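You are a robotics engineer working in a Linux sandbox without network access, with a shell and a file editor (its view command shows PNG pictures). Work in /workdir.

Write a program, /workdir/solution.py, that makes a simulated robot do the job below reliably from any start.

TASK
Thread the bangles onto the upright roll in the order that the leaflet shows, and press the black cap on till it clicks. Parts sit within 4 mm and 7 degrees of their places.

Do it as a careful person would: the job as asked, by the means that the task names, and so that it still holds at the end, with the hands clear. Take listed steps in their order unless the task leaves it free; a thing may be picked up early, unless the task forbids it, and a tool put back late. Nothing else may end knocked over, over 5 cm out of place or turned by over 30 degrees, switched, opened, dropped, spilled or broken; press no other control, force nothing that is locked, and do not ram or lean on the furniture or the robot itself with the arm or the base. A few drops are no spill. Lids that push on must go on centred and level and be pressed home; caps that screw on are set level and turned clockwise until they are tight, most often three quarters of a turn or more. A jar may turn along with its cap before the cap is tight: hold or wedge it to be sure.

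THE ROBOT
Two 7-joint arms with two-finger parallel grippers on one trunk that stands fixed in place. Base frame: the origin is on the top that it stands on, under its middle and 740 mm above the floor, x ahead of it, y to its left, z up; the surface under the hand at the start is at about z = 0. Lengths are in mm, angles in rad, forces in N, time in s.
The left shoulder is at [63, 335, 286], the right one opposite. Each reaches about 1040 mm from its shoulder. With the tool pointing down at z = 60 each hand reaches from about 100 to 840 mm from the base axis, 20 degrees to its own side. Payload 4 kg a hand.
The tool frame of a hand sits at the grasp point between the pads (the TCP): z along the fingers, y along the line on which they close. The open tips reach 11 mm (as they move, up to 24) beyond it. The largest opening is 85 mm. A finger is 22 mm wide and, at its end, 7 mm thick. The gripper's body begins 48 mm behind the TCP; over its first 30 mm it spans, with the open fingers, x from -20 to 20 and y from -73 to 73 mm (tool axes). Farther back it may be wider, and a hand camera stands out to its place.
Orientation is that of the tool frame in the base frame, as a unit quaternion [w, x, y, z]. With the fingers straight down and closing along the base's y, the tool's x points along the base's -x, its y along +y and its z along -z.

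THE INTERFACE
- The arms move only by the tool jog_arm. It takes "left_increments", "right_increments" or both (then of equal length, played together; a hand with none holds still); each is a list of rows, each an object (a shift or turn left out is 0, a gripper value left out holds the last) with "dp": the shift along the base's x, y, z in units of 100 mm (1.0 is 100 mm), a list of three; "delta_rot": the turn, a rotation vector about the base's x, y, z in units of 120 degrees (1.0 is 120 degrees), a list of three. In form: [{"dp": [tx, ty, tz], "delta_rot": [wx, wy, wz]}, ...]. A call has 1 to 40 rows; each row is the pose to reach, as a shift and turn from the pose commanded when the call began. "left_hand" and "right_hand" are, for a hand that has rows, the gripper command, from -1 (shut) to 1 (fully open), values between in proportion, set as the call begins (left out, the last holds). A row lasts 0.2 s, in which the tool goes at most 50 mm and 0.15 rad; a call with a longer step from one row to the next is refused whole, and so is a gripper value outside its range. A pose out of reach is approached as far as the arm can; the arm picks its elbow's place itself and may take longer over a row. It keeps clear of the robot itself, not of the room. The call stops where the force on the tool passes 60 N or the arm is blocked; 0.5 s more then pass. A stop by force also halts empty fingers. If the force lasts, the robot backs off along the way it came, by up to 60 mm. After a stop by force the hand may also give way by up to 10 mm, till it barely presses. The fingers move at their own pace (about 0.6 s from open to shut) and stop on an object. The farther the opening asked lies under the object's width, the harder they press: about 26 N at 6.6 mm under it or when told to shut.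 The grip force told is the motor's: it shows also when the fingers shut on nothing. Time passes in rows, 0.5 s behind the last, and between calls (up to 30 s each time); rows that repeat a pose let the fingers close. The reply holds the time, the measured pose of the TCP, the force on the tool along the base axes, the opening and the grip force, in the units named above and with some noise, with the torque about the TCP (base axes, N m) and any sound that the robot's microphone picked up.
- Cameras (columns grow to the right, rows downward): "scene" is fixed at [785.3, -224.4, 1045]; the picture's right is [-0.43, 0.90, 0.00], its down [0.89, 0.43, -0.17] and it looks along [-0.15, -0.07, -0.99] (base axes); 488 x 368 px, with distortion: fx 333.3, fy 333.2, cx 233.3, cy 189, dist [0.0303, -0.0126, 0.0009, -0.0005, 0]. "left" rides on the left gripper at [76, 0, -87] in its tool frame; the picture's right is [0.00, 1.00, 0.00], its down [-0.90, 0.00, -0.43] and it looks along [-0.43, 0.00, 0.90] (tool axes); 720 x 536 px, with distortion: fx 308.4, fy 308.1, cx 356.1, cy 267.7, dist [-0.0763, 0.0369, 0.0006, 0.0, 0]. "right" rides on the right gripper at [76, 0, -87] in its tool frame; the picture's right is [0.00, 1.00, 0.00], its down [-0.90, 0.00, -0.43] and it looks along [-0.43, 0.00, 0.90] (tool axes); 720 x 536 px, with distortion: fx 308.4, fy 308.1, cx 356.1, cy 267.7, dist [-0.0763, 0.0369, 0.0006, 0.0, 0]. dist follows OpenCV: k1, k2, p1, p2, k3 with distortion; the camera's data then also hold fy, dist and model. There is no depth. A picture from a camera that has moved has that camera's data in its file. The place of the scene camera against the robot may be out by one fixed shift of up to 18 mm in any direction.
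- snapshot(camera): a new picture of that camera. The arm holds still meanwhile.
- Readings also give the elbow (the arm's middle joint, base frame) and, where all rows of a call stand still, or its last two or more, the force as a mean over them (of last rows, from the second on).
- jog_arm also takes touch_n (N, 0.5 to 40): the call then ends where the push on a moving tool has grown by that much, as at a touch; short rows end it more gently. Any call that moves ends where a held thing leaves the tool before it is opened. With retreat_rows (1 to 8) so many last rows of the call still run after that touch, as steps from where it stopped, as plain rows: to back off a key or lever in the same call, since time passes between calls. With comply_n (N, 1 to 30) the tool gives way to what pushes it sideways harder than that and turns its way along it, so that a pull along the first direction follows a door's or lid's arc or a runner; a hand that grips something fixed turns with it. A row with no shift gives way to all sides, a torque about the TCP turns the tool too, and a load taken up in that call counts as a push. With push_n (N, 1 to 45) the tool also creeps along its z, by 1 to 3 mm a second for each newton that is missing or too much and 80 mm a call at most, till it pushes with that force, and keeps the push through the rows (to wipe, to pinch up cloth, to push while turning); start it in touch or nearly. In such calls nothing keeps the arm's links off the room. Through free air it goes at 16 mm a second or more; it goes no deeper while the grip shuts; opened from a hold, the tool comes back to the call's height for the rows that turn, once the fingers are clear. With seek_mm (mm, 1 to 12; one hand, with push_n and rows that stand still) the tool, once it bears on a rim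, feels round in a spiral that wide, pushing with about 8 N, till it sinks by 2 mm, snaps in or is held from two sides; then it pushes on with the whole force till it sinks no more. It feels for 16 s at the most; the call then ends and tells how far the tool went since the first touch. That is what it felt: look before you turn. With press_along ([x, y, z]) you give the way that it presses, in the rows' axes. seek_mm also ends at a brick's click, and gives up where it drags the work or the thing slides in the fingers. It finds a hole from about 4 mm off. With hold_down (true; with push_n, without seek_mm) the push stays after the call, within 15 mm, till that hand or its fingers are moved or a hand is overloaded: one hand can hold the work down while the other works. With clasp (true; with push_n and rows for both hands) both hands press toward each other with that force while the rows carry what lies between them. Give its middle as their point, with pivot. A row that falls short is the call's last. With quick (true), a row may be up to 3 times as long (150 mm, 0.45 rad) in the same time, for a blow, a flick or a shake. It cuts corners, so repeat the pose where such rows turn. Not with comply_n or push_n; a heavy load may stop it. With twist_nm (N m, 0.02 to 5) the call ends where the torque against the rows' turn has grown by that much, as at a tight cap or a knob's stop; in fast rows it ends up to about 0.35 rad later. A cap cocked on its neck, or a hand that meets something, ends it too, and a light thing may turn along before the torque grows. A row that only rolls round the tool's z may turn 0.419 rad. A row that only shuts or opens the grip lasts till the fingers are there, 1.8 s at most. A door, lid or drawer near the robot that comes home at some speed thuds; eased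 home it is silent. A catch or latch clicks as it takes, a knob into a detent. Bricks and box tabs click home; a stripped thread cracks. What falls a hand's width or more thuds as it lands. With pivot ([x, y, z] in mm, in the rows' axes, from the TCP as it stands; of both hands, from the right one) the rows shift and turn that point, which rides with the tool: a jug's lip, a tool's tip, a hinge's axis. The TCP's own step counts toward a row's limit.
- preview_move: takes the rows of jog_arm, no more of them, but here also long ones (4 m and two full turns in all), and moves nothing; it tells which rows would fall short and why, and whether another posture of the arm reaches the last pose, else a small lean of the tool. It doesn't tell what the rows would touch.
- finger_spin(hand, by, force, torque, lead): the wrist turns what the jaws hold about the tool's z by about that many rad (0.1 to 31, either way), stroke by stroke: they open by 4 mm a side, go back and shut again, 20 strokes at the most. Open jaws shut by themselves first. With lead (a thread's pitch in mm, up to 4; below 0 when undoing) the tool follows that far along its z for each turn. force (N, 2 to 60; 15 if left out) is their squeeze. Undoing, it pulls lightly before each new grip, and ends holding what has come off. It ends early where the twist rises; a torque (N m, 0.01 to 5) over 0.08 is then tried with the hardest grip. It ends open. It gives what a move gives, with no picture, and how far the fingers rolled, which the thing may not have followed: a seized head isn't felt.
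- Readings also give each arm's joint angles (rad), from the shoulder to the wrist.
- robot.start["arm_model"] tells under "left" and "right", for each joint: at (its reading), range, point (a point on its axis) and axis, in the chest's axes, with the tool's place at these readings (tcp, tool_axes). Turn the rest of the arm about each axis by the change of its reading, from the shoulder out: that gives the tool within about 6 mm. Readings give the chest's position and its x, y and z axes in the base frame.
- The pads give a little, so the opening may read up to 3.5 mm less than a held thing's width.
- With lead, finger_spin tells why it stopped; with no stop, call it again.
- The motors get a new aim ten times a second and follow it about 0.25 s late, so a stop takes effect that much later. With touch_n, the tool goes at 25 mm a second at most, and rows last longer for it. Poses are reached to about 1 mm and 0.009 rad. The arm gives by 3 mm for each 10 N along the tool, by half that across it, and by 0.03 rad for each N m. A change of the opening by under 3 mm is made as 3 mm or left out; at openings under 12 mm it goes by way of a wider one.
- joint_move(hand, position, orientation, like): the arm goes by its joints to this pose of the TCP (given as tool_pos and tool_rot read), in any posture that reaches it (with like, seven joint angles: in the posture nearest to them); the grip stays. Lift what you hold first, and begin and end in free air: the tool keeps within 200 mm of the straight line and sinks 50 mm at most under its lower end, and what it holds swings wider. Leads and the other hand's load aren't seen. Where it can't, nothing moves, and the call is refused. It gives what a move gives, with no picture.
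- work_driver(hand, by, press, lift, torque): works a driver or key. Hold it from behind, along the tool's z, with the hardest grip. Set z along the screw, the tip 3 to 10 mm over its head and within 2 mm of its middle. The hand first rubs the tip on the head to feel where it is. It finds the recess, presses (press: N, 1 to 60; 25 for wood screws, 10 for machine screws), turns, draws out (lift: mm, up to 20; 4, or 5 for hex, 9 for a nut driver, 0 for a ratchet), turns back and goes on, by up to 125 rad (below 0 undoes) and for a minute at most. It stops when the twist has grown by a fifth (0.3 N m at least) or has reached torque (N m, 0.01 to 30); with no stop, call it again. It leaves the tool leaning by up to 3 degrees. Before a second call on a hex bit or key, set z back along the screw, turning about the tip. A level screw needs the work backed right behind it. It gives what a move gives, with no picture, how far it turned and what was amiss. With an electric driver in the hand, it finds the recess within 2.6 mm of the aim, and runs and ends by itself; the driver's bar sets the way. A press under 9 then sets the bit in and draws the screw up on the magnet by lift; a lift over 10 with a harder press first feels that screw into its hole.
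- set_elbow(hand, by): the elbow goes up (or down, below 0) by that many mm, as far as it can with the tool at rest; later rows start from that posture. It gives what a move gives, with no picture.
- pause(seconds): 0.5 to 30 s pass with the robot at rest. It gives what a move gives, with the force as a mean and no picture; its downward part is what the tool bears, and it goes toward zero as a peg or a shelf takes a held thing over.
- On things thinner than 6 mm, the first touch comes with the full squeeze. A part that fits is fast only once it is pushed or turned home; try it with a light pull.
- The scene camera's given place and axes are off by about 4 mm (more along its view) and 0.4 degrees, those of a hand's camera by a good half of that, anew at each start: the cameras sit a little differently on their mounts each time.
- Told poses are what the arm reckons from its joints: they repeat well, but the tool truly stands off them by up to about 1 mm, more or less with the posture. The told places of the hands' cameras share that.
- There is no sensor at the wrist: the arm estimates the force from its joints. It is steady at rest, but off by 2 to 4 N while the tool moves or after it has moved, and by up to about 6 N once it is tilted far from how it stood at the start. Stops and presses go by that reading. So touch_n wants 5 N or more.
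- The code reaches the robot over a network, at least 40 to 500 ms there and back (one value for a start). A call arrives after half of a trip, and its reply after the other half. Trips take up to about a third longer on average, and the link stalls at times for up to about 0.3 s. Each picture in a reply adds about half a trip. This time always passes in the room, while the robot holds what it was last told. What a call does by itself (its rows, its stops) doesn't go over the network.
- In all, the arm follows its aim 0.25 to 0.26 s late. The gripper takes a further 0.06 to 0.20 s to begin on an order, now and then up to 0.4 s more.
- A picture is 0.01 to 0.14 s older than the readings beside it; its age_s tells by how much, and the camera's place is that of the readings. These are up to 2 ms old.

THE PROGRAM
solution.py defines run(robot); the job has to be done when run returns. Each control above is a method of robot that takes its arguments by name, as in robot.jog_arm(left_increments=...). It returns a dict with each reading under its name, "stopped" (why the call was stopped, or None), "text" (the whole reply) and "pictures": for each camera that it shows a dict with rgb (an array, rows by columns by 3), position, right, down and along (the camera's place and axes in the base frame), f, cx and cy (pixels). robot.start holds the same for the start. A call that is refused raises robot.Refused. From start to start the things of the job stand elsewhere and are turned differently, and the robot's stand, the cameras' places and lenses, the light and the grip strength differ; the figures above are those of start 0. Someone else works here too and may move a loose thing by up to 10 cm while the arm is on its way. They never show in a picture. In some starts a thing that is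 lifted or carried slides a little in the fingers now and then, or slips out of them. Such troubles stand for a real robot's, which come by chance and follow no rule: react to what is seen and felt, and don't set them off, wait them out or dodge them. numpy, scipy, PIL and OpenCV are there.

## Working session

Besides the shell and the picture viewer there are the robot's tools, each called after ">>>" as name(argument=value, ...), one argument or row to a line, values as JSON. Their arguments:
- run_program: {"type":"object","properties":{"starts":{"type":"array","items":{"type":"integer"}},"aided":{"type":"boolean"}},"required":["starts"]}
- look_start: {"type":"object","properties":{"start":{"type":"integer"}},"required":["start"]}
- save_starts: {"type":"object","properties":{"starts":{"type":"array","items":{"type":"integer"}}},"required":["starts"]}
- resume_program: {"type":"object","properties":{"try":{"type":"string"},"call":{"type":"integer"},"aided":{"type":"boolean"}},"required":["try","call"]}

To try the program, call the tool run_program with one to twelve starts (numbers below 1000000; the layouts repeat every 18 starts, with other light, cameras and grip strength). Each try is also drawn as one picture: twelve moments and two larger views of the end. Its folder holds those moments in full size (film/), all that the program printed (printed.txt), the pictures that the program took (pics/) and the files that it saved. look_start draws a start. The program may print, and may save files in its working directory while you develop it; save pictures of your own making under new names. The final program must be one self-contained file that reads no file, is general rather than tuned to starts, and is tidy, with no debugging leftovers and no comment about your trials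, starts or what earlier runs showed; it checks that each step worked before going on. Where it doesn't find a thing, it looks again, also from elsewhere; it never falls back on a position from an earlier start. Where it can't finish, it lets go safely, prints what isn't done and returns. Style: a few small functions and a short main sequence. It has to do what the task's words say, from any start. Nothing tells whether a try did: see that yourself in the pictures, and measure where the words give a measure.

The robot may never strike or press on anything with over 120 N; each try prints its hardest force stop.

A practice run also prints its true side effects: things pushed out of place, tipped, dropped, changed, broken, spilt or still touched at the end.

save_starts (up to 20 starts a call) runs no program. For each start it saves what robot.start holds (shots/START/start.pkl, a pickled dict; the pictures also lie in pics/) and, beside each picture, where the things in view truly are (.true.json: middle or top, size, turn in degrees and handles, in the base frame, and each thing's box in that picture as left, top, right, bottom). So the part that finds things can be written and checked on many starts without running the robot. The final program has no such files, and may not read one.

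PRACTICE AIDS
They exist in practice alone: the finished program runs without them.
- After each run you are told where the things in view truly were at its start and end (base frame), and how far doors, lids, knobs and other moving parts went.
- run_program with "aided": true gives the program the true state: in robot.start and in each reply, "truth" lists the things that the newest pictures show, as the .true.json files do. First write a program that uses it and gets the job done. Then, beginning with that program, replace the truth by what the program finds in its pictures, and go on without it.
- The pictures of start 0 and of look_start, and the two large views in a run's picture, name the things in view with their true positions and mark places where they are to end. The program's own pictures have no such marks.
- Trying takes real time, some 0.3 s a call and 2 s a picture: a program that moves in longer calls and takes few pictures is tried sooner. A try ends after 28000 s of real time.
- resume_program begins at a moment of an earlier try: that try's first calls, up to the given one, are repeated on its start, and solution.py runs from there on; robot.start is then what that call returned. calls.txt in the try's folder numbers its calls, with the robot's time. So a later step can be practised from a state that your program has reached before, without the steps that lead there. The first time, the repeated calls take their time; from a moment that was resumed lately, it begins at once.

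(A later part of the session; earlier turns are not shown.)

View /workdir/v/a1.png

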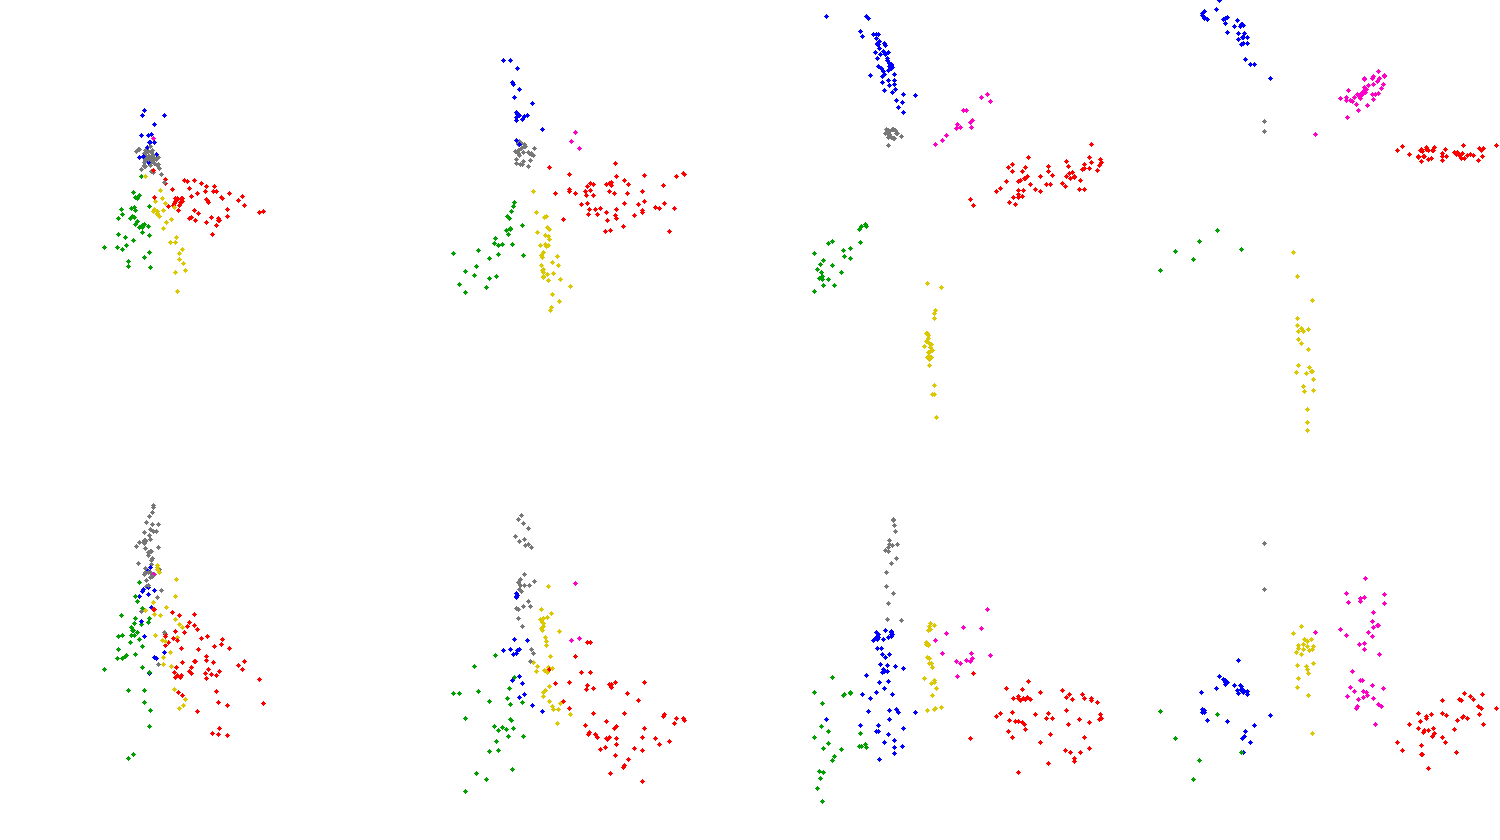

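```bash
cd /workdir; ls dev runs; cat dev/motion.py
```

```text
dev:
base.py
cam.py
data.py
e1.py
e2.py
e3.py
e4.py
err.pkl
job.py
load.py
logger.py
mont.py
motion.py
t_col.py
t_det.py
t_det2.py
t_fit.py
t_geo.py
t_hand.py
t_leaf.py
t_plan.py
t_survey.py
vision.py
vision_old.py
vision_reg.py

runs:
002_start0
003_start0
004_start0
005_start0
006_start10
006_start13
006_start14
006_start3
007_start1
007_start106
007_start14
007_start25
007_start3
007_start44
007_start6
007_start65
import copy
from collections import namedtuple

import cv2
import numpy as np
from scipy.optimize import least_squares
from scipy.spatial import cKDTree
from scipy.spatial.transform import Rotation

UP = np.array([0.0, 0.0, 1.0])
SHOULDER = np.array([62.0, -335.0, 286.0])
UPPER_ARM, FOREARM, WRIST_TO_TCP = 421.0, 314.0, 310.0
TIP = 20.0                      # finger tips beyond the TCP when they hold a part
CRUISE = 215.0                  # the least height for going across: over the roll, wherever it stands
OPEN, GRIP = 69.0, 46.0         # openings round a part and for holding it
HAND = np.array([               # spheres (x, y, z, radius) round the hand, in tool axes
    (0, 38, 8, 11), (0, -38, 8, 11), (0, 42, -14, 16), (0, -42, -14, 16),
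    (0, 50, -40, 22), (0, -50, -40, 22), (0, 48, -66, 26), (0, -48, -66, 26),
    (0, 0, -90, 42), (76, 0, -98, 34), (0, 0, -140, 48), (0, 0, -200, 52), (0, 0, -260, 55)], float)

Pose = namedtuple("Pose", "pos head tilt")   # head: the camera's side; tilt: the fingers' lean to it


def flat(angle):
    return np.stack([np.cos(angle), np.sin(angle), 0 * angle], -1)


def bearing(point):
    return np.arctan2(point[1] - SHOULDER[1], point[0] - SHOULDER[0])


def axes(head, tilt):
    x = np.cos(tilt) * flat(head) + np.sin(tilt) * UP
    z = np.sin(tilt) * flat(head) - np.cos(tilt) * UP
    return np.column_stack([x, np.cross(z, x), z])


def posture(pose):
    """Wrist and elbow with the elbow straight up, or None where the arm would near a limit."""
    z = axes(pose.head, pose.tilt)[:, 2]
    wrist = pose.pos - WRIST_TO_TCP * z
    span, out = np.linalg.norm(wrist - SHOULDER), flat(bearing(wrist))
    if not 285 < span < 715 or abs(pose.head - bearing(wrist)) > 2.2:
        return None
    rise = np.arcsin((wrist[2] - SHOULDER[2]) / span) + np.arccos(
        (UPPER_ARM ** 2 + span ** 2 - FOREARM ** 2) / (2 * UPPER_ARM * span))
    elbow = SHOULDER + UPPER_ARM * (np.cos(rise) * out + np.sin(rise) * UP)
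    bend, side = np.cross((wrist - elbow) / FOREARM, z), np.cross(UP, out)
    if rise > 1.7 or bend @ side < max(0.15, 0.6 * np.linalg.norm(bend)) or (wrist - elbow) @ z < -0.33 * FOREARM:
        return None
    return wrist, elbow


def clearance(pose, obstacles):
    """Least distance from hand and forearm to the obstacles; very low if the pose is out of reach."""
    joints = posture(pose)
    if joints is None:
        return -999.0
    centres = np.vstack([pose.pos + HAND[:, :3] @ axes(pose.head, pose.tilt).T, np.linspace(*joints, 5)])
    return (obstacles.query(centres)[0] - np.r_[HAND[:, 3], [56.0] * 5]).min()


def between(a, b, step=35.0):
    turn = abs(b.head - a.head) + abs(b.tilt - a.tilt)
    n = int(max(np.linalg.norm(b.pos - a.pos) / step, turn / 0.13)) + 1
    return [Pose(*(p + (q - p) * k / n for p, q in zip(a, b))) for k in range(1, n + 1)]


def shifted(pose, by):
    return pose._replace(pos=pose.pos + by)


def in_reach(pose):
    """The nearest pose at the same height that the arm takes with ease."""
    for by in sorted(range(-300, 301, 10), key=abs):
        near = shifted(pose, by * flat(bearing(pose.pos)))
        if posture(near):
            return near
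    return pose


class Arm:
    """The right arm with its latest readings."""

    def __init__(self, robot):
        self.robot, self.now = robot, robot.start

    @property
    def rot(self):
        return Rotation.from_quat(np.roll(self.now["right_tool_rot"], -1)).as_matrix()

    @property
    def pose(self):
        r = self.rot
        return Pose(np.array(self.now["right_tool_pos"]), np.arctan2(r[0, 1], -r[1, 1]), np.arctan2(r[2, 0], -r[2, 2]))

    @property
    def width(self):
        return self.now["right_width"]

    @property
    def holds(self):
        return GRIP + 4 < self.width < OPEN - 6

    def follow(self, path, width=None, **options):
        """Plays the poses as rows; true if the arm went all the way."""
        if width is not None:
            options["right_hand"] = width / 42.5 - 1
        for first in range(0, len(path), 40):
            here, back = self.pose.pos, self.rot.T
            rows = [{"dp": list((p.pos - here) / 100),
                     "delta_rot": list(Rotation.from_matrix(axes(p.head, p.tilt) @ back).as_rotvec(degrees=True) / 120)}
                    for p in path[first:first + 40]]
            self.now = self.robot.jog_arm(right_increments=rows, **options)
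            if self.now["stopped"] or "out of reach" in self.now["text"]:
                return False
        return True

    def go(self, goal, step=35.0, rest=1, **options):
        return self.follow(between(self.pose, goal, step) + [goal] * rest, **options)

    def grip(self, width):
        self.follow([self.pose] * 3, width)

    def travel(self, goal, obstacles, width=None):
        """Goes up, across and down, by the lowest way that stays clear of the obstacles."""
        start, best = self.pose, None
        need = min(35.0, clearance(start, obstacles) - 3, clearance(goal, obstacles) - 3)
        for height in np.arange(CRUISE, 420, 40):
            stops = [start] + [in_reach(shifted(p, max(0, height - p.pos[2]) * UP)) for p in (start, goal)] + [goal]
            path = [in_reach(p) for a, b in zip(stops, stops[1:]) for p in between(a, b)][:-1] + [goal]
            room = min(clearance(p, obstacles) for p in path)
            if best is None or room > best[0]:
                best = room, path
            if room >= need:
                break
        path = [p for a, b in zip([start] + best[1], best[1]) for p in between(a, b, 45.0)]
        return self.follow(path + [goal], width)


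def get_ready(arm):
    """Swings the left arm aside and brings the right one elbow up, its camera on the far side."""
    def rows(shift):
        return [{"dp": list(p / 100)} for p in np.linspace(0 * shift, shift, 13)[1:]]
    left, right = (np.array(arm.now[hand + "_tool_pos"]) for hand in ("left", "right"))
    arm.now = arm.robot.jog_arm(left_increments=rows((560, 300, 330) - left), right_increments=rows((390 - right[2]) * UP))
    arm.now = arm.robot.jog_arm(right_increments=rows((500, -370, 390) - arm.pose.pos))
    quat = np.roll(Rotation.from_matrix(axes(0.0, 0.0)).as_quat(), 1)
    arm.now = arm.robot.joint_move(hand="right", position=[500, -370, 390], orientation=list(quat),
                                   like=[-0.08, 0.3, 0, 1.15, 0, 1.7, 0.08])


def plan_grasp(foot, obstacles, failed):
    """The plainest clear way to hold a part, with the tips just over its foot; None if out of reach."""
    ways, best = [], (np.inf, None)
    for turn in np.radians(np.arange(-100, 101, 10)):
        for tilt in np.radians(np.arange(-24, 49, 3)):
            head, aside = bearing(foot) + turn, np.clip(-30 * tilt, -8, 8)
            lowest = 1.5 + 11 * abs(np.sin(tilt)) + aside * np.sin(tilt)
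            pose = Pose(foot + lowest * UP - axes(head, tilt) @ (aside, 0, TIP), head, tilt)
            ways.append((abs(tilt) + 0.12 * abs(turn) + sum(0.5 for other in failed if abs(other - head) < 0.4), pose))
    for cost, pose in sorted(ways, key=lambda way: way[0]):
        if cost < best[0] and posture(pose) and posture(shifted(pose, 45 * UP)):
            room = min(clearance(shifted(pose, h * UP), obstacles) for h in (0, 20, 45))
            best = min(best, (cost + 0.05 * max(0, 12 - room), pose), key=lambda way: way[0])
    return best[1]


def best_head(pose_for, place, obstacles):
    """Of the poses that pose_for gives for a head, the plainest clear one; None if there is none."""
    poses = [pose_for(bearing(place) + turn) for turn in sorted(np.radians(np.arange(-105, 106, 15)), key=abs)]
    pose = max(poses, key=lambda pose: min(clearance(pose, obstacles), 25))
    return pose if clearance(pose, obstacles) > 3 else None
```

```bash
cd /workdir; cat dev/vision.py
```

```text
# ---------------------------------------------------------------- seeing

Shape = namedtuple("Shape", "bore radius height")
THIN, WIDE, WIDEST, CAP, BASE = Shape(25, 28, 8), Shape(25, 28, 14), Shape(25, 28, 20), Shape(0, 28, 12), Shape(0, 62, 14)
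SHAPES = {"red": THIN, "green": THIN, "yellow": THIN, "white": THIN, "blue": WIDE, "pink": WIDEST, "cap": CAP}
COLOURS = {"red": (1.15, -0.17), "green": (-0.5, -0.95), "yellow": (0.27, -1.5),    # log of R/G and B/G
           "white": (0.04, -0.04), "blue": (-0.15, 0.55), "pink": (0.66, 0.24)}
SHAFT, FOOT, ROLL_TOP = 23.5, 20.0, 161.0            # the shaft's radius, and where it begins and ends
AROUND = np.linspace(0, 2 * np.pi, 48, endpoint=False)

Fit = namedtuple("Fit", "top normal score")          # middle and axis of a part's top face


class View:
    """A picture in log colours that can be sampled at points in space; what the hand hides reads as NaN."""

    def __init__(self, picture, opening, error):
        self.told, self.image = picture, np.log(cv2.GaussianBlur(picture["rgb"].astype(np.float32), (0, 0), 0.6) + 12)
        v, u = np.indices(self.image.shape[:2])
        x, y = (u - picture["cx"]) / picture["f"], (v - picture["cy"]) / picture["f"]
        self.image[(y > 0.1) & (abs(x) > 0.0039 * opening) | (y > 0.56)] = np.nan
        self.mount(error)

    def mount(self, error):
        """Corrects the told camera pose by a shift (mm) and a turn (mrad) in the camera's own axes."""
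        told = np.column_stack([self.told[name] for name in ("right", "down", "along")])
        self.eye = self.told["position"] + told @ error[:3]
        self.axes = told @ Rotation.from_rotvec(error[3:] / 1000).as_matrix()
        return self

    def project(self, points):
        x, y, z = np.moveaxis((points - self.eye) @ self.axes, -1, 0)
        x, y = x / np.maximum(z, 1), y / np.maximum(z, 1)
        r2, (k1, k2, p1, p2, k3), c = np.minimum(x * x + y * y, 4), self.told["dist"], self.told
        gain = 1 + r2 * (k1 + r2 * (k2 + r2 * k3))
        return np.stack([c["cx"] + c["f"] * (x * gain + 2 * p1 * x * y + p2 * (r2 + 2 * x * x)),
                         c["cy"] + c["fy"] * (y * gain + 2 * p2 * x * y + p1 * (r2 + 2 * y * y))], -1)

    def sample(self, points):
        uv = self.project(points).astype(np.float32).reshape(-1, points.shape[-2], 2)
        return cv2.remap(self.image, uv, None, cv2.INTER_LINEAR, borderValue=[np.nan] * 3).reshape(points.shape)

    def pixel(self, point):
        """Size of a pixel at that point, in mm."""
        return (point - self.eye) @ self.axes[:, 2] / self.told["f"]

    def showing(self, image):
        other = copy.copy(self)
        other.image = image
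        return other

    def without(self, *bodies):
        """A copy with these convex bodies, given by points, blanked."""
        image = self.image.copy()
        for points in bodies:
            points = points[unit(points - self.eye) @ self.axes[:, 2] > 0.45]
            if len(points):
                cv2.fillConvexPoly(image, cv2.convexHull(self.project(points).astype(np.int32)), [np.nan] * 3)
        return self.showing(image)


def unit(v):
    return v / np.linalg.norm(v, axis=-1, keepdims=True)


def post(place, radius, *heights):
    """Level circles one above the other."""
    return np.vstack([(place[0], place[1], z) + radius * flat(AROUND) for z in heights])


def spokes(normal):
    u = unit(np.cross(normal, [0.6, 0.8, 0.0]))
    return flat(AROUND)[:, :2] @ np.stack([u, np.cross(normal, u)], -2)


def chroma(colour):
    return colour[..., [0, 2]] - colour[..., [1]]


def edges(view, shape, tops, normals, reach):
    """Mean contrast across the visible edges of a part, from 0 to 1, for many poses at once."""
    out, tops, (bore, radius, height) = spokes(normals), tops[:, None], shape
    towards = np.sum((view.eye - tops) * out, -1)
    lines = [(radius, height - 0.7, towards > radius), (radius, 0.3, towards <= radius)]
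    if bore:
        lines += [(radius, 0.7, towards > radius), (bore, 0.5, towards < np.inf), (bore, height - 0.3, towards < bore)]
    total = count = 0
    for r, depth, shown in lines:
        inside, outside = (view.sample(tops - depth * normals[:, None] + (r + by) * out) for by in (-reach, reach))
        light = (outside - inside).mean(-1)
        step = np.linalg.norm(outside - inside - 0.6 * light[..., None], axis=-1) if bore else light.clip(-0.1)
        shown = shown & np.isfinite(step)
        total, count = total + np.where(shown, step / (abs(step) + 0.35), 0).sum(1), count + shown.sum(1)
    return total / np.maximum(count, len(AROUND) * (1.4 if bore else 0.45))


def search(score, spread, crowd):
    """Maximises score(candidates, coarseness) round zero by drawing ever tighter crowds round the best."""
    rng, best, cover = np.random.default_rng(0), np.zeros(len(spread)), np.diag(np.square(spread, dtype=float))
    for k in range(12):
        tried = np.vstack([best, rng.multivariate_normal(best, cover, crowd * (3 if k == 0 else 1))])
        marks = score(tried, max(0, 1 - k / 6))
        elite = tried[np.argsort(-marks)[:5 + crowd // 30]]
        best, cover = elite[0], 0.15 * cover + (elite - elite[0]).T @ (elite - elite[0]) / len(elite)
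    return best, marks.max()


def fit(views, shape, top, spread, lean=(0, 0), normal=UP, frame=np.eye(3)):
    """The best fitting pose of a part; spread and lean limit the search along the frame's axes."""
    def poses(p):
        return top + p[:, :3] @ frame.T, unit(normal + p[:, 3:] @ frame[:, :2].T)

    def score(p, coarse):
        reach = 0.45 + coarse * (1.1 if shape.bore else 3)
        return np.mean([edges(view, shape, *poses(p), max(reach, 0.9 * view.pixel(top))) for view in views], 0)
    free = np.r_[spread, lean]
    best, mark = search(score, free, 3 * np.count_nonzero(free) ** 3 + 10)
    return Fit(*(x[0] for x in poses(best[None])), mark)


def outlines(view, shape, least):
    """Where the picture, laid flat at a part's height, shows a golden ring or a dark disc of its size."""
    pitch, line = (view.eye[2] - shape.height) / 220, np.arange(-260, 261)
    grid = pitch * np.dstack(np.meshgrid(line, line, [0])) + (*view.eye[:2], shape.height)
    if shape.bore:
        tone, taps = view.sample(grid) @ np.float32([7.5, 6.5, -8]), {26.5: 1, 22.5: -0.5, 30.5: -0.5}
    else:
        tone, taps = view.sample(grid).mean(-1), {shape.radius - 5: -2, shape.radius + 11: 2}
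    pad = int(max(taps) / pitch) + 2
    tone, total, count = np.pad(tone, pad, constant_values=np.nan), 0, 0
    for out in flat(AROUND[::2]):
        corners = [pad + np.round(r * out / pitch).astype(int) for r in taps]
        step = np.tanh(sum(w * tone[y:y + len(line), x:x + len(line)] for w, (x, y, _) in zip(taps.values(), corners)))
        total, count = total + np.nan_to_num(step), count + np.isfinite(step)
    marks = cv2.GaussianBlur(total / np.maximum(count, 16), (0, 0), (0.5 if shape.bore else 3) / pitch)
    peaks = (marks > least) & (marks == cv2.dilate(marks, np.ones((int(30 / pitch) | 1,) * 2, np.uint8)))
    return grid[peaks], marks[peaks]


def colour_votes(view, shape, found):
    """Evidence for each kind of part from the colour of its walls: the wider they show, the more it counts."""
    if not shape.bore:
        return np.array([0.0 if kind == "cap" else -9.0 for kind in SHAPES])
    out = spokes(found.normal)
    edge = found.top + np.where((view.eye - found.top) @ out.T > shape.radius, shape.radius, shape.bore)[:, None] * out
    seen = view.sample(edge - 0.55 * shape.height * found.normal)
    wide = abs(np.sum(unit(view.eye - edge) * out, -1)) * shape.height / view.pixel(found.top)
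    shown = np.isfinite(seen[:, 0])
    wide, tint = wide[shown], chroma(seen[shown])[np.argsort(wide[shown])]
    pure = 1 - np.exp(-(np.percentile(wide, 70) / 3.5) ** 1.5)
    blur, wall = np.median(tint[:len(tint) // 6], 0), np.median(tint[-len(tint) // 4:], 0)   # narrow walls blur into rim and table
    expected = blur + pure * np.linspace(0.5, 1.1, 7)[:, None, None] * (list(COLOURS.values()) - blur)
    votes = -np.log1p(np.square((wall - expected) / (0.03 + 0.1 * pure)).sum(-1).min(0)) * pure
    return np.r_[votes - votes.max(), -9.0]


def parts_in(view):
    """The bangles and the cap that lie in the picture: their fit, and the votes for their kind."""
    found, parts = [], []
    for shape in (THIN, WIDE, WIDEST, CAP):
        for top, mark in zip(*outlines(view, shape, 0.45 if shape.bore else 0.72)):
            part = fit([view], shape, top, (1.5, 1.5, 0) if shape.bore else (4, 4, 0))
            found.append((mark * part.score * (1 if shape.bore else 0.55), part, shape))
    for merit, part, shape in sorted(found, key=lambda item: -item[0]):
        if merit > 0.15 and all(np.linalg.norm(part.top - other.top) > 24 for other, _ in parts):
            parts.append((part, colour_votes(view, shape, part)))
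    return parts


def roll_in(view):
    """The fit of the roll's base, or None."""
    fits = [fit([view.without(post(top, 31, FOOT, ROLL_TOP))], BASE, top, (5, 5, 0)) for top in outlines(view, BASE, 0.42)[0]]
    return max((base for base in fits if base.score > 0.33), key=lambda base: base.score, default=None)


def stack_top(view, roll):
    """The height down to which the shaft is bare; takes a slanting view."""
    heights = np.arange(ROLL_TOP - 5, FOOT - 8, -0.5)
    near = np.arctan2(*(view.eye - roll)[1::-1]) + np.linspace(-0.7, 0.7, 15)
    tint = np.median(chroma(view.sample(roll * (1, 1, 0) + THIN.bore * flat(near) + heights[:, None, None] * UP)), 1)
    return heights[np.argmax(np.linalg.norm(tint - np.median(tint[:8], 0), axis=1) > 0.17)]


# ---------------------------------------------------------------- the leaflet

LEAN = 0.52                                          # an A3 sheet that leans back; places on it are (right, up)
SHEET = np.dstack(np.meshgrid(np.linspace(-210, 210, 29), np.linspace(5, 302, 21))).reshape(-1, 2)
ICONS = np.array([(-144 + 67 * (k % 6), 266 - 87.7 * (k // 6)) for k in range(15)])   # the part of each step
INKS = {"red": (0.32, 0.02, -0.26), "green": (-0.18, -0.17, -0.28), "yellow": (0.11, -0.26, -0.22), "white": (0, 0.01, -0.18),
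        "blue": (-0.15, 0.53, -0.33), "pink": (0.58, 0.27, -0.23), "cap": (0, 0.04, -0.37)}        # tint and shade in print


def on_sheet(stand, places):
    """Points in space for places on the sheet; stand is the middle of its foot and its turn, or many such."""
    stand = np.asarray(stand)[..., None, :]
    slope = np.cos(LEAN) * UP + np.sin(LEAN) * flat(stand[..., 2] + np.pi / 2)
    return stand * (1, 1, 0) + places[:, :1] * flat(stand[..., 2]) + places[:, 1:] * slope


def mean_contrast(views, stands, inner, outer, feature):
    """Mean over all views of how much more of the feature shows at the inner places than at the outer ones."""
    steps = np.tanh([(view.sample(on_sheet(stands, inner)) - view.sample(on_sheet(stands, outer))) @ feature for view in views])
    return (np.nansum(steps, 0) / (np.isfinite(steps).sum(0) + 0.5)).mean(1)


def refine_leaflet(views, stand, spread):
    """Lines the sheet up by its paper and its callouts, both bluer than what lies beside them."""
    rim = np.array([(x, 5) for x in range(-195, 196, 30)] + [(x, y) for x in (-210, 210) for y in (20, 40, 60, 80)])
    inward = np.where(rim[:, 1:] == 5, (0, 1), -np.sign(rim) * (1, 0))
    boxes = np.vstack([ICONS + (-15, 4), ICONS + (-12, 6), ICONS + (0, -7)])
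    paper = np.vstack([ICONS + (-21, 4), ICONS + (-25, 6), ICONS + (4, -13)])

    def score(p, coarse):
        reach = (2 + 10 * coarse) * inward
        return np.mean([mean_contrast(views, stand + p, *pair, (-15, 0, 15)) for pair in ((rim + reach, rim - reach), (boxes, paper))], 0)
    best, mark = search(score, (spread, spread, spread / 300), 250)
    return stand + best, mark


def find_leaflet(views):
    """The stand of the sheet and how well it fits; it is first sought as a rectangle full of print."""
    def printed(view):
        detail = np.nan_to_num(abs(view.image - cv2.GaussianBlur(view.image, (0, 0), 2)))
        return view.showing(cv2.GaussianBlur(np.minimum(detail, 0.12), (0, 0), 7) + 0 * view.image)
    rim = np.array([(x, y) for x in range(-175, 176, 50) for y in (40, 240)] + [(x, y) for x in (-175, 175) for y in (90, 140, 190)])
    beyond = rim + np.where(abs(rim - (0, 140)) >= (175, 100), np.sign(rim - (0, 140)) * 85, 0)
    busy, middle = [printed(view) for view in views], np.array([450, -450, np.pi / 2])
    best, _ = search(lambda p, _: mean_contrast(busy, middle + p, rim, beyond, (10, 10, 10)), (250, 250, 1.2), 1500)
    return refine_leaflet(views, middle + best, 15)


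def read_step(views, stand, icon):
    """The kind of part drawn in a callout, or None where that is hidden or unclear."""
    window, inks = np.dstack(np.meshgrid(np.arange(-8, 8.1), np.arange(-4.5, 4.6))).reshape(-1, 2), []
    for view in views:
        seen = view.sample(on_sheet(stand, icon + window)) - np.median(view.sample(on_sheet(stand, icon + (-28, -2) + window / 3)), 0)
        if np.isfinite(seen).all():
            ink = seen[np.argsort(0.15 * seen.mean(1) - np.linalg.norm(chroma(seen) - (-0.07, 0.07), axis=1))[:25]].mean(0)
            inks.append([*chroma(ink), 0.3 * ink.mean()])
    if inks:
        off = sorted((np.linalg.norm(np.mean(inks, 0) - ink), kind) for kind, ink in INKS.items())
        return off[0][1] if off[0][0] < 0.7 * off[1][0] else None
```

```bash
cd /workdir; cat dev/job.py; cat dev/logger.py; cat dev/load.py; cat dev/data.py
```

```text
# ---------------------------------------------------------------- what lies where

LOOKOUTS = [Pose(np.array([x, y, 330.0]), np.radians(head), np.radians(tilt)) for x, y, head, tilt in (
    (500, -370, 0, 0), (400, -250, 40, -5), (560, -200, 60, 15), (720, -380, 0, 25), (640, -520, -60, 15), (520, -400, -90, 0),
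    (560, -650, -50, 10), (700, -620, -20, 30), (780, -480, 0, 35), (620, -330, 0, 5), (420, -120, 60, 15), (360, -300, 0, -15))]


class Unfinished(Exception):
    pass


class Part:
    """A loose bangle or the cap, with the evidence for its kind and the grips that failed on it."""

    def __init__(self):
        self.top, self.votes, self.sightings, self.failed = None, 0, [], []

    @property
    def kind(self):
        return list(SHAPES)[np.argmax(self.votes)]

    def doubt(self, kind):
        return self.votes.max() - self.votes[list(SHAPES).index(kind)]

    def sight(self, view, top, votes):
        self.votes = self.votes + votes
        shape = SHAPES[self.kind]
        top = view.eye + (top - view.eye) * (view.eye[2] - shape.height) / (view.eye[2] - top[2])
        self.top = fit([view], shape, top, (0.7, 0.7, 0)).top
        self.sightings.append((view.showing(None), view.project(self.top)))


class Bench:
    """What the robot knows of the roll, the leaflet, the loose parts and its own camera."""

    def __init__(self, arm):
        self.arm, self.error = arm, np.zeros(6)
        self.roll, self.leaflet, self.parts, self.spots, self.stack = None, None, [], [], FOOT

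    def obstacles(self, but=None, roll=True):
        bodies = [post(part.top, 27, part.top[2]) for part in self.parts if part is not but] + [1e4 * UP]
        if self.leaflet is not None:
            bodies.append(on_sheet(self.leaflet, SHEET))
        if self.roll is not None and roll:
            bodies += [post(self.roll, BASE.radius, BASE.height), post(self.roll, 28, *np.arange(FOOT, 170, 10))]
        return cKDTree(np.vstack(bodies))

    def look(self, pose=None):
        if pose:
            self.arm.travel(in_reach(pose), self.obstacles())
        return View(self.arm.robot.snapshot(camera="right")["pictures"]["right"], self.arm.width, self.error)

    def note_roll(self, view):
        """Takes the roll's place from the picture; false if it does not show."""
        base = roll_in(view.without(on_sheet(self.leaflet, SHEET)))
        if base:
            self.roll = base.top
        return base is not None

    def note(self, view):
        """Takes in all that the picture shows, forgets what is plainly gone, and gives the parts seen."""
        self.note_roll(view)
        view = view.without(on_sheet(self.leaflet, SHEET), *([] if self.roll is None else [post(self.roll, 31, FOOT, ROLL_TOP + 8)]))
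        seen = []
        for found, votes in parts_in(view):
            known = [part for part in self.parts if part not in seen and np.linalg.norm((part.top - found.top)[:2]) < 16]
            seen.append(known[0] if known else Part())
            seen[-1].sight(view, found.top, votes)
        self.parts = [part for part in self.parts if part in seen or unit(view.eye - part.top)[2] < 0.75
                      or np.isnan(view.sample(post(part.top, 34, part.top[2]))).any()] + [p for p in seen if p not in self.parts]
        return seen

    def calibrate(self):
        """Finds how the camera sits on its mount, so that all sightings of each part agree."""
        parts = [part for part in self.parts if len(part.sightings) > 1]

        def misfit(x):
            tops = [part.top + (*shift, 0) for part, shift in zip(parts, x[6:].reshape(-1, 2))]
            return np.concatenate([x[:6] / 6] + [view.mount(x[:6]).project(top) - pixel
                                                 for part, top in zip(parts, tops) for view, pixel in part.sightings])
        self.error = least_squares(misfit, np.r_[self.error, np.zeros(2 * len(parts))], loss="soft_l1", f_scale=0.7, max_nfev=15).x[:6]

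    def survey(self):
        """Finds the leaflet, the roll and the parts."""
        views = []
        for poses in (LOOKOUTS[:6], LOOKOUTS[6:]):
            views += [self.look(pose) for pose in poses]
            stand, mark = find_leaflet(views)
            if mark > 0.25:
                break
        else:
            raise Unfinished("the leaflet was not found")
        self.leaflet = stand
        for view in views:
            self.note(view)
        self.calibrate()
        self.spots = [part.top * (1, 1, 0) for part in self.parts if len(part.sightings) > 1]
        if self.roll is None:
            self.find_roll()

    def seek(self, place, found):
        """Looks from ever farther round a place until found(view) holds."""
        above = Pose(np.array([place[0], place[1], 290.0]), bearing(place), 0.0)
        for pose in [above] + sorted(LOOKOUTS, key=lambda pose: np.linalg.norm(pose.pos - place)):
            if found(self.look(pose)):
                return True
        return False

    def find_roll(self):
        if not self.seek(self.arm.pose.pos, self.note_roll):
            raise Unfinished("the roll was not found")

    def likeliest(self, kind):
        """The newest part of that kind, else one whose colour is still in doubt."""
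        parts = [part for part in self.parts if part.doubt(kind) < 1.2 and len(part.failed) < 5]
        return min(parts[::-1], key=lambda part: part.doubt(kind), default=None)

    def find(self, kind):
        if not self.likeliest(kind) and not self.seek(self.arm.pose.pos, lambda view: self.note(view) and self.likeliest(kind)):
            raise Unfinished(f"no {kind} part within reach was found")
        return self.likeliest(kind)

    def slanting_look(self):
        """A view of the roll from the side, in which its place has just been checked."""
        for _ in range(3):
            roll = self.roll
            pose = best_head(lambda head: Pose(roll + (CRUISE - roll[2]) * UP + 75 * flat(head), head, -0.3), roll, self.obstacles())
            view = self.look(pose)
            self.note(view)
            if not self.note_roll(view):
                self.find_roll()
            elif np.linalg.norm(self.roll - roll) < 15:
                return view
        raise Unfinished("the roll could not be seen from the side")


# ---------------------------------------------------------------- the job

def read_leaflet(bench):
    """The kinds of part in the order of the leaflet's steps; its first step only shows the roll."""
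    views = []
    for places in (((-20, 150, 300), (115, 150, 300)), ((-100, 95, 250), (20, 95, 250), (140, 95, 250))):
        for along, before, height in places:
            head = bench.leaflet[2] - np.pi / 2
            foot = on_sheet(bench.leaflet, np.array([[along, 0]]))[0]
            views.append(bench.look(Pose(foot + (before - 100) * flat(head) + height * UP, head, -0.5)))
        bench.leaflet, _ = refine_leaflet(views, bench.leaflet, 4)
        order = [read_step(views, bench.leaflet, icon) for icon in ICONS[1:]]
        if all(order) and order.count("cap") == 1 and order[-1] == "cap":
            return order
    raise Unfinished("the leaflet could not be read")


def lie_of(view, part):
    """How a part lies: flat on the table, unless it plainly fits better leaning on something."""
    shape = SHAPES[part.kind]
    level = fit([view], shape, part.top, (0.5, 0.5, 0))
    leaning = fit([view], shape, part.top + 5 * unit(view.eye - part.top), (2, 2, 4), lean=(0.1, 0.1))
    return leaning if leaning.score > 1.15 * level.score and leaning.top[2] > shape.height + 2 else level


def pick(bench, kind):
    """Grips a part of that kind; gives its fit in tool axes, or None if that failed."""
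    arm, part = bench.arm, bench.find(kind)
    grasp = plan_grasp(part.top * (1, 1, 0), bench.obstacles(but=part), part.failed)
    if grasp is None:
        bench.parts.remove(part)
        return None
    arm.travel(in_reach(shifted(grasp, (CRUISE - grasp.pos[2]) * UP)), bench.obstacles(), OPEN)
    for low in (False, True):
        view, before = bench.look(), part.top
        if part not in bench.note(view) or part.doubt(kind) > (0 if low else 1.2):
            part.failed.append(grasp.head)
            return None
        lie = lie_of(view, part) if low else Fit(part.top, UP, 0)
        new = plan_grasp(lie.top - SHAPES[part.kind].height * lie.normal, bench.obstacles(but=part), part.failed)
        if new is None or low and abs(new.head - grasp.head) + abs(new.tilt - grasp.tilt) > 0.6:
            return None
        grasp = new
        if not arm.go(in_reach(shifted(grasp, (40 if low else arm.pose.pos[2] - grasp.pos[2]) * UP)), rest=0):
            return None
        arm.go(shifted(grasp, (0 if low else 40) * UP), touch_n=7 if low else 12)
        if arm.pose.pos[2] > grasp.pos[2] + (3 if low else 45):
            part.failed.append(grasp.head)
            return None
    arm.grip(GRIP)
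    if not arm.holds:
        part.failed.append(grasp.head)
        arm.grip(OPEN)
        return None
    bench.parts.remove(part)
    return Fit(arm.rot.T @ (lie.top - arm.pose.pos), arm.rot.T @ lie.normal, lie.score)


def holding(held, shape, foot, head):
    """The pose that holds the part level with the middle of its underside at that place."""
    tilt = np.arctan2(held.normal[0], -held.normal[2])
    return Pose(foot + shape.height * UP - axes(head, tilt) @ held.top, head, tilt)


def in_hand(bench, view, kind, held):
    """The held part's fit in tool axes, or None if it is the wrong one, askew or not to be made out."""
    arm, shape, bare = bench.arm, SHAPES[kind], View(view.told, np.inf, bench.error)
    found = fit([bare], shape, arm.pose.pos + arm.rot @ (held.top * (1, 0, 1)), (2.5, 0.7, 5), (0.05, 0.03), arm.rot @ held.normal, arm.rot)
    normal = arm.rot.T @ found.normal
    if found.score > 0.27 and abs(normal[1]) < 0.1 and colour_votes(bare, shape, found)[list(SHAPES).index(kind)] > -0.7:
        return Fit(arm.rot.T @ (found.top - arm.pose.pos), normal, found.score)


def body(arm, held, shape):
    top, normal = arm.pose.pos + arm.rot @ held.top, arm.rot @ held.normal
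    return np.vstack([top - depth * normal + 31 * spokes(normal) for depth in (0, shape.height)])


def let_go(arm):
    arm.grip(OPEN)
    arm.go(in_reach(shifted(arm.pose, max(20, CRUISE - arm.pose.pos[2]) * UP)))


def set_down(bench, kind, held):
    """Lays the held part on a free place of the table."""
    arm, obstacles = bench.arm, bench.obstacles()
    spots = [spot for spot in bench.spots if obstacles.query(spot + 8 * UP)[0] > 42]
    for spot in sorted(spots, key=lambda spot: np.linalg.norm(spot - bench.roll)):
        pose = best_head(lambda head: holding(held, SHAPES[kind], spot, head), spot, obstacles)
        if pose:
            arm.travel(shifted(pose, 30 * UP), obstacles)
            break
    else:
        pose = shifted(arm.pose, (TIP - arm.pose.pos[2]) * UP)
    arm.go(pose, touch_n=7)
    let_go(arm)
    bench.note(bench.look())


def thread(bench, kind, held):
    """Lowers the held part over the roll's top and lets it go there; where that fails, it is set down."""
    arm, shape, checked = bench.arm, SHAPES[kind], False

    def over(height):
        foot = np.array([*bench.roll[:2], height])
        return best_head(lambda head: holding(held, shape, foot, head), foot, bench.obstacles(roll=False))
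    for _ in range(8):
        if not over(ROLL_TOP + 30):
            break
        arm.travel(over(ROLL_TOP + 30), bench.obstacles(roll=False))
        if not arm.holds:
            break
        view = bench.look()
        held, last = in_hand(bench, view, kind, held), held
        if not held:
            held = last
            break
        if not bench.note_roll(view.without(body(arm, held, shape))) and not checked:
            bench.find_roll()
            checked = True
            continue
        pose, checked = over(ROLL_TOP + 8), False
        if pose and np.linalg.norm((pose.pos - arm.pose.pos)[:2]) < 6 and lower(bench, kind, held, pose):
            return let_go(arm)
    return set_down(bench, kind, held) if arm.holds else let_go(arm)


def lower(bench, kind, held, start):
    """Takes the held part down the roll as far as stack and palm allow; false if it is not on it."""
    arm, roll = bench.arm, bench.roll
    above = start.pos[2] - ROLL_TOP - 8                                  # the TCP over the part's underside
    tips = TIP * np.cos(start.tilt) + 11 * abs(np.sin(start.tilt))
    palm = 48 * np.cos(start.tilt) - 20 * abs(np.sin(start.tilt))
    rest = ROLL_TOP - 10 if kind == "cap" else bench.stack + 2
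    lowest = max(rest + above, bench.stack + 2 + tips, ROLL_TOP + 5 - palm)
    if arm.go(start):
        arm.go(shifted(start, (lowest - start.pos[2]) * UP), touch_n=7)
    if arm.holds and arm.pose.pos[2] - above < ROLL_TOP - (4 if kind == "cap" else 13):
        bench.note_roll(bench.look().without(body(arm, held, SHAPES[kind])))
        if np.linalg.norm(bench.roll - roll) < 10:
            return True
    if arm.holds:
        arm.go(shifted(arm.pose, (start.pos[2] + 10 - arm.pose.pos[2]) * UP))
    return False


def is_on(bench, kind):
    """Whether the part sits on the roll, on top of the others."""
    view = bench.slanting_look()
    if kind == "cap":
        cap = fit([view], CAP, np.array([*bench.roll[:2], ROLL_TOP + 4]), (2, 2, 2))
        return cap.score > 0.3 and np.linalg.norm((cap.top - bench.roll)[:2]) < 6
    risen = stack_top(view, bench.roll) - bench.stack
    return risen > SHAPES[kind].height / 2


def put_on(bench, kind):
    for _ in range(14):
        held = pick(bench, kind)
        if held:
            thread(bench, kind, held)
            if is_on(bench, kind):
                bench.stack += SHAPES[kind].height
                return
    raise Unfinished(f"the {kind} part did not go on")


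def press_cap(bench):
    """Presses the cap with shut fingers, a little harder each time, until it clicks."""
    arm = bench.arm
    for _ in range(5):
        roll = bench.roll
        pose = best_head(lambda head: Pose(np.array([*roll[:2], CRUISE]), head, 0.0), roll, bench.obstacles(roll=False))
        arm.travel(pose, bench.obstacles(), 0)
        if not bench.note_roll(bench.look()):
            bench.find_roll()
        if np.linalg.norm(bench.roll - roll) > 3:
            continue
        idle, heard = arm.now["right_force"][2], False
        arm.go(shifted(pose, (ROLL_TOP + TIP - CRUISE) * UP), touch_n=7)
        while not heard and arm.now["right_force"][2] - idle < 46 and arm.pose.pos[2] > ROLL_TOP + TIP + 1:
            heard = "heard" in arm.now["text"] or arm.go(shifted(arm.pose, -2.5 * UP), rest=2) and "heard" in arm.now["text"]
        arm.go(shifted(arm.pose, 35 * UP))
        arm.grip(OPEN)
        if not is_on(bench, "cap"):
            put_on(bench, "cap")
        elif heard:
            return
    raise Unfinished("the cap did not click")


def run(robot):
    arm = Arm(robot)
    bench, left = Bench(arm), ["all bangles", "cap"]
    try:
        get_ready(arm)
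        bench.survey()
        left = read_leaflet(bench)
        while left:
            put_on(bench, left[0])
            left.pop(0)
        press_cap(bench)
        print("Done: the bangles are on in the leaflet's order, and the cap has clicked.")
    except (Unfinished, robot.Refused) as trouble:
        print(f"Not done: {trouble}. Still to go on: {', '.join(left) or 'nothing, but the cap is not pressed home'}.")
    arm.travel(LOOKOUTS[0], bench.obstacles())
import pickle
np.set_printoptions(precision=1, suppress=True, linewidth=200)
class Spy:
    """dev wrapper: logs every call"""
    def __init__(s,robot):
        s.r=robot; s.start=robot.start; s.Refused=robot.Refused; s.log=[]; s.n=0; s.now=robot.start; s.tag=''; s.truth=robot.start.get('truth')
    def __getattr__(s,name):
        def call(**kw):
            if name=='snapshot': s.tag=sys._getframe(2).f_code.co_name if not s.tag else s.tag
            r=getattr(s.r,name)(**kw); s.n+=1
            if name=='snapshot':
                s.truth=r.get('truth')
                s.log.append(dict(n=s.n,tag=s.tag,cam=kw['camera'],truth=s.truth,pos=s.now['right_tool_pos'],quat=s.now['right_tool_rot'],width=s.now['right_width'])); s.tag=''
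            elif 'time' in r:
                s.now=r
                x=[l[:110] for l in r['text'].split('\n') if not l.startswith(('left_','right_','chest','time','right joints allow','left joints allow'))]
                print(f"  #{s.n} {name[:5]} t{r['time']}",np.array(r['right_tool_pos']),'F',np.array(r['right_force']),'w',r['right_width'],'q',np.array(r['right_joint angles']),*(['!!']+x if x else []))
            return r
        return call
    def save(s): pickle.dump(s.log,open('log.pkl','wb'))
import sys
_print=print; _f=open('dev.txt','w')
def print(*a,**k): _print(*a,**k,file=_f,flush=True)
import sys;sys.path.insert(0,'dev')
from data import *
import os,time
exec(open('dev/motion.py').read()+open('dev/vision.py').read()+open('dev/job.py').read())
np.set_printoptions(precision=2,suppress=True,linewidth=200)
def kind(t):
    return 'base' if t['name']=='bangle roll' else 'cap' if 'cap' in t['name'] else t['name'].split()[-2]
def things(e): return [t for t in e['truth'] if 'bangle' in t['name'] or 'cap' in t['name']]
def shape_of(k): return BASE if k=='base' else SHAPES[k]
def ring(top,r): return top+r*flat(AROUND)
ERR=pickle.load(open('dev/err.pkl','rb'))
def view(e,cal=True): return View(pic(e),e['width'],ERR[e['run']] if cal and e['run'] in ERR else np.zeros(6))
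def true_stand(E):
    lf=[t for e in E for t in e['truth'] if t['name']=='leaflet'][0]; y=np.radians(lf['yaw'])
    return np.r_[lf['centre'][:2]+99.5*flat(y-np.pi/2)[:2],y]
import pickle,json,cv2,numpy as np,glob
from scipy.spatial.transform import Rotation
def entries(run):
    F=sorted((f[:-4] for f in glob.glob(run+'/pics/*.png') if '/000_' not in f),key=lambda f:int(f.split('/')[-1].split('_')[0]))
    return [dict(e,run=run,file=f) for e,f in zip(pickle.load(open(run+'/log.pkl','rb')),F)]
def pic(e):
    f=e['file']
    c={k:(np.array(v,float) if isinstance(v,list) else v) for k,v in json.load(open(f+'.json')).items()}
    c['rgb']=np.ascontiguousarray(cv2.imread(f+'.png')[:,:,::-1]); return c
def rot(e): return Rotation.from_quat(np.roll(e['quat'],-1)).as_matrix()
RUNS=['runs/006_start10','runs/006_start13']+[f'runs/007_start{i}' for i in (1,3,6,14,25,44,106)]
def sheet(ims,out,cols,sc=1,labels=None):
    ims=[cv2.resize(np.ascontiguousarray(i[:,:,::-1]),None,fx=sc,fy=sc,interpolation=cv2.INTER_CUBIC if sc>1 else cv2.INTER_AREA) for i in ims]
    if labels:
        for i,l in zip(ims,labels): cv2.putText(i,str(l),(3,14),0,.45,(0,255,255),1)
    while len(ims)%cols: ims.append(ims[0]*0)
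    cv2.imwrite(out,np.vstack([np.hstack(ims[r:r+cols]) for r in range(0,len(ims),cols)]))
```

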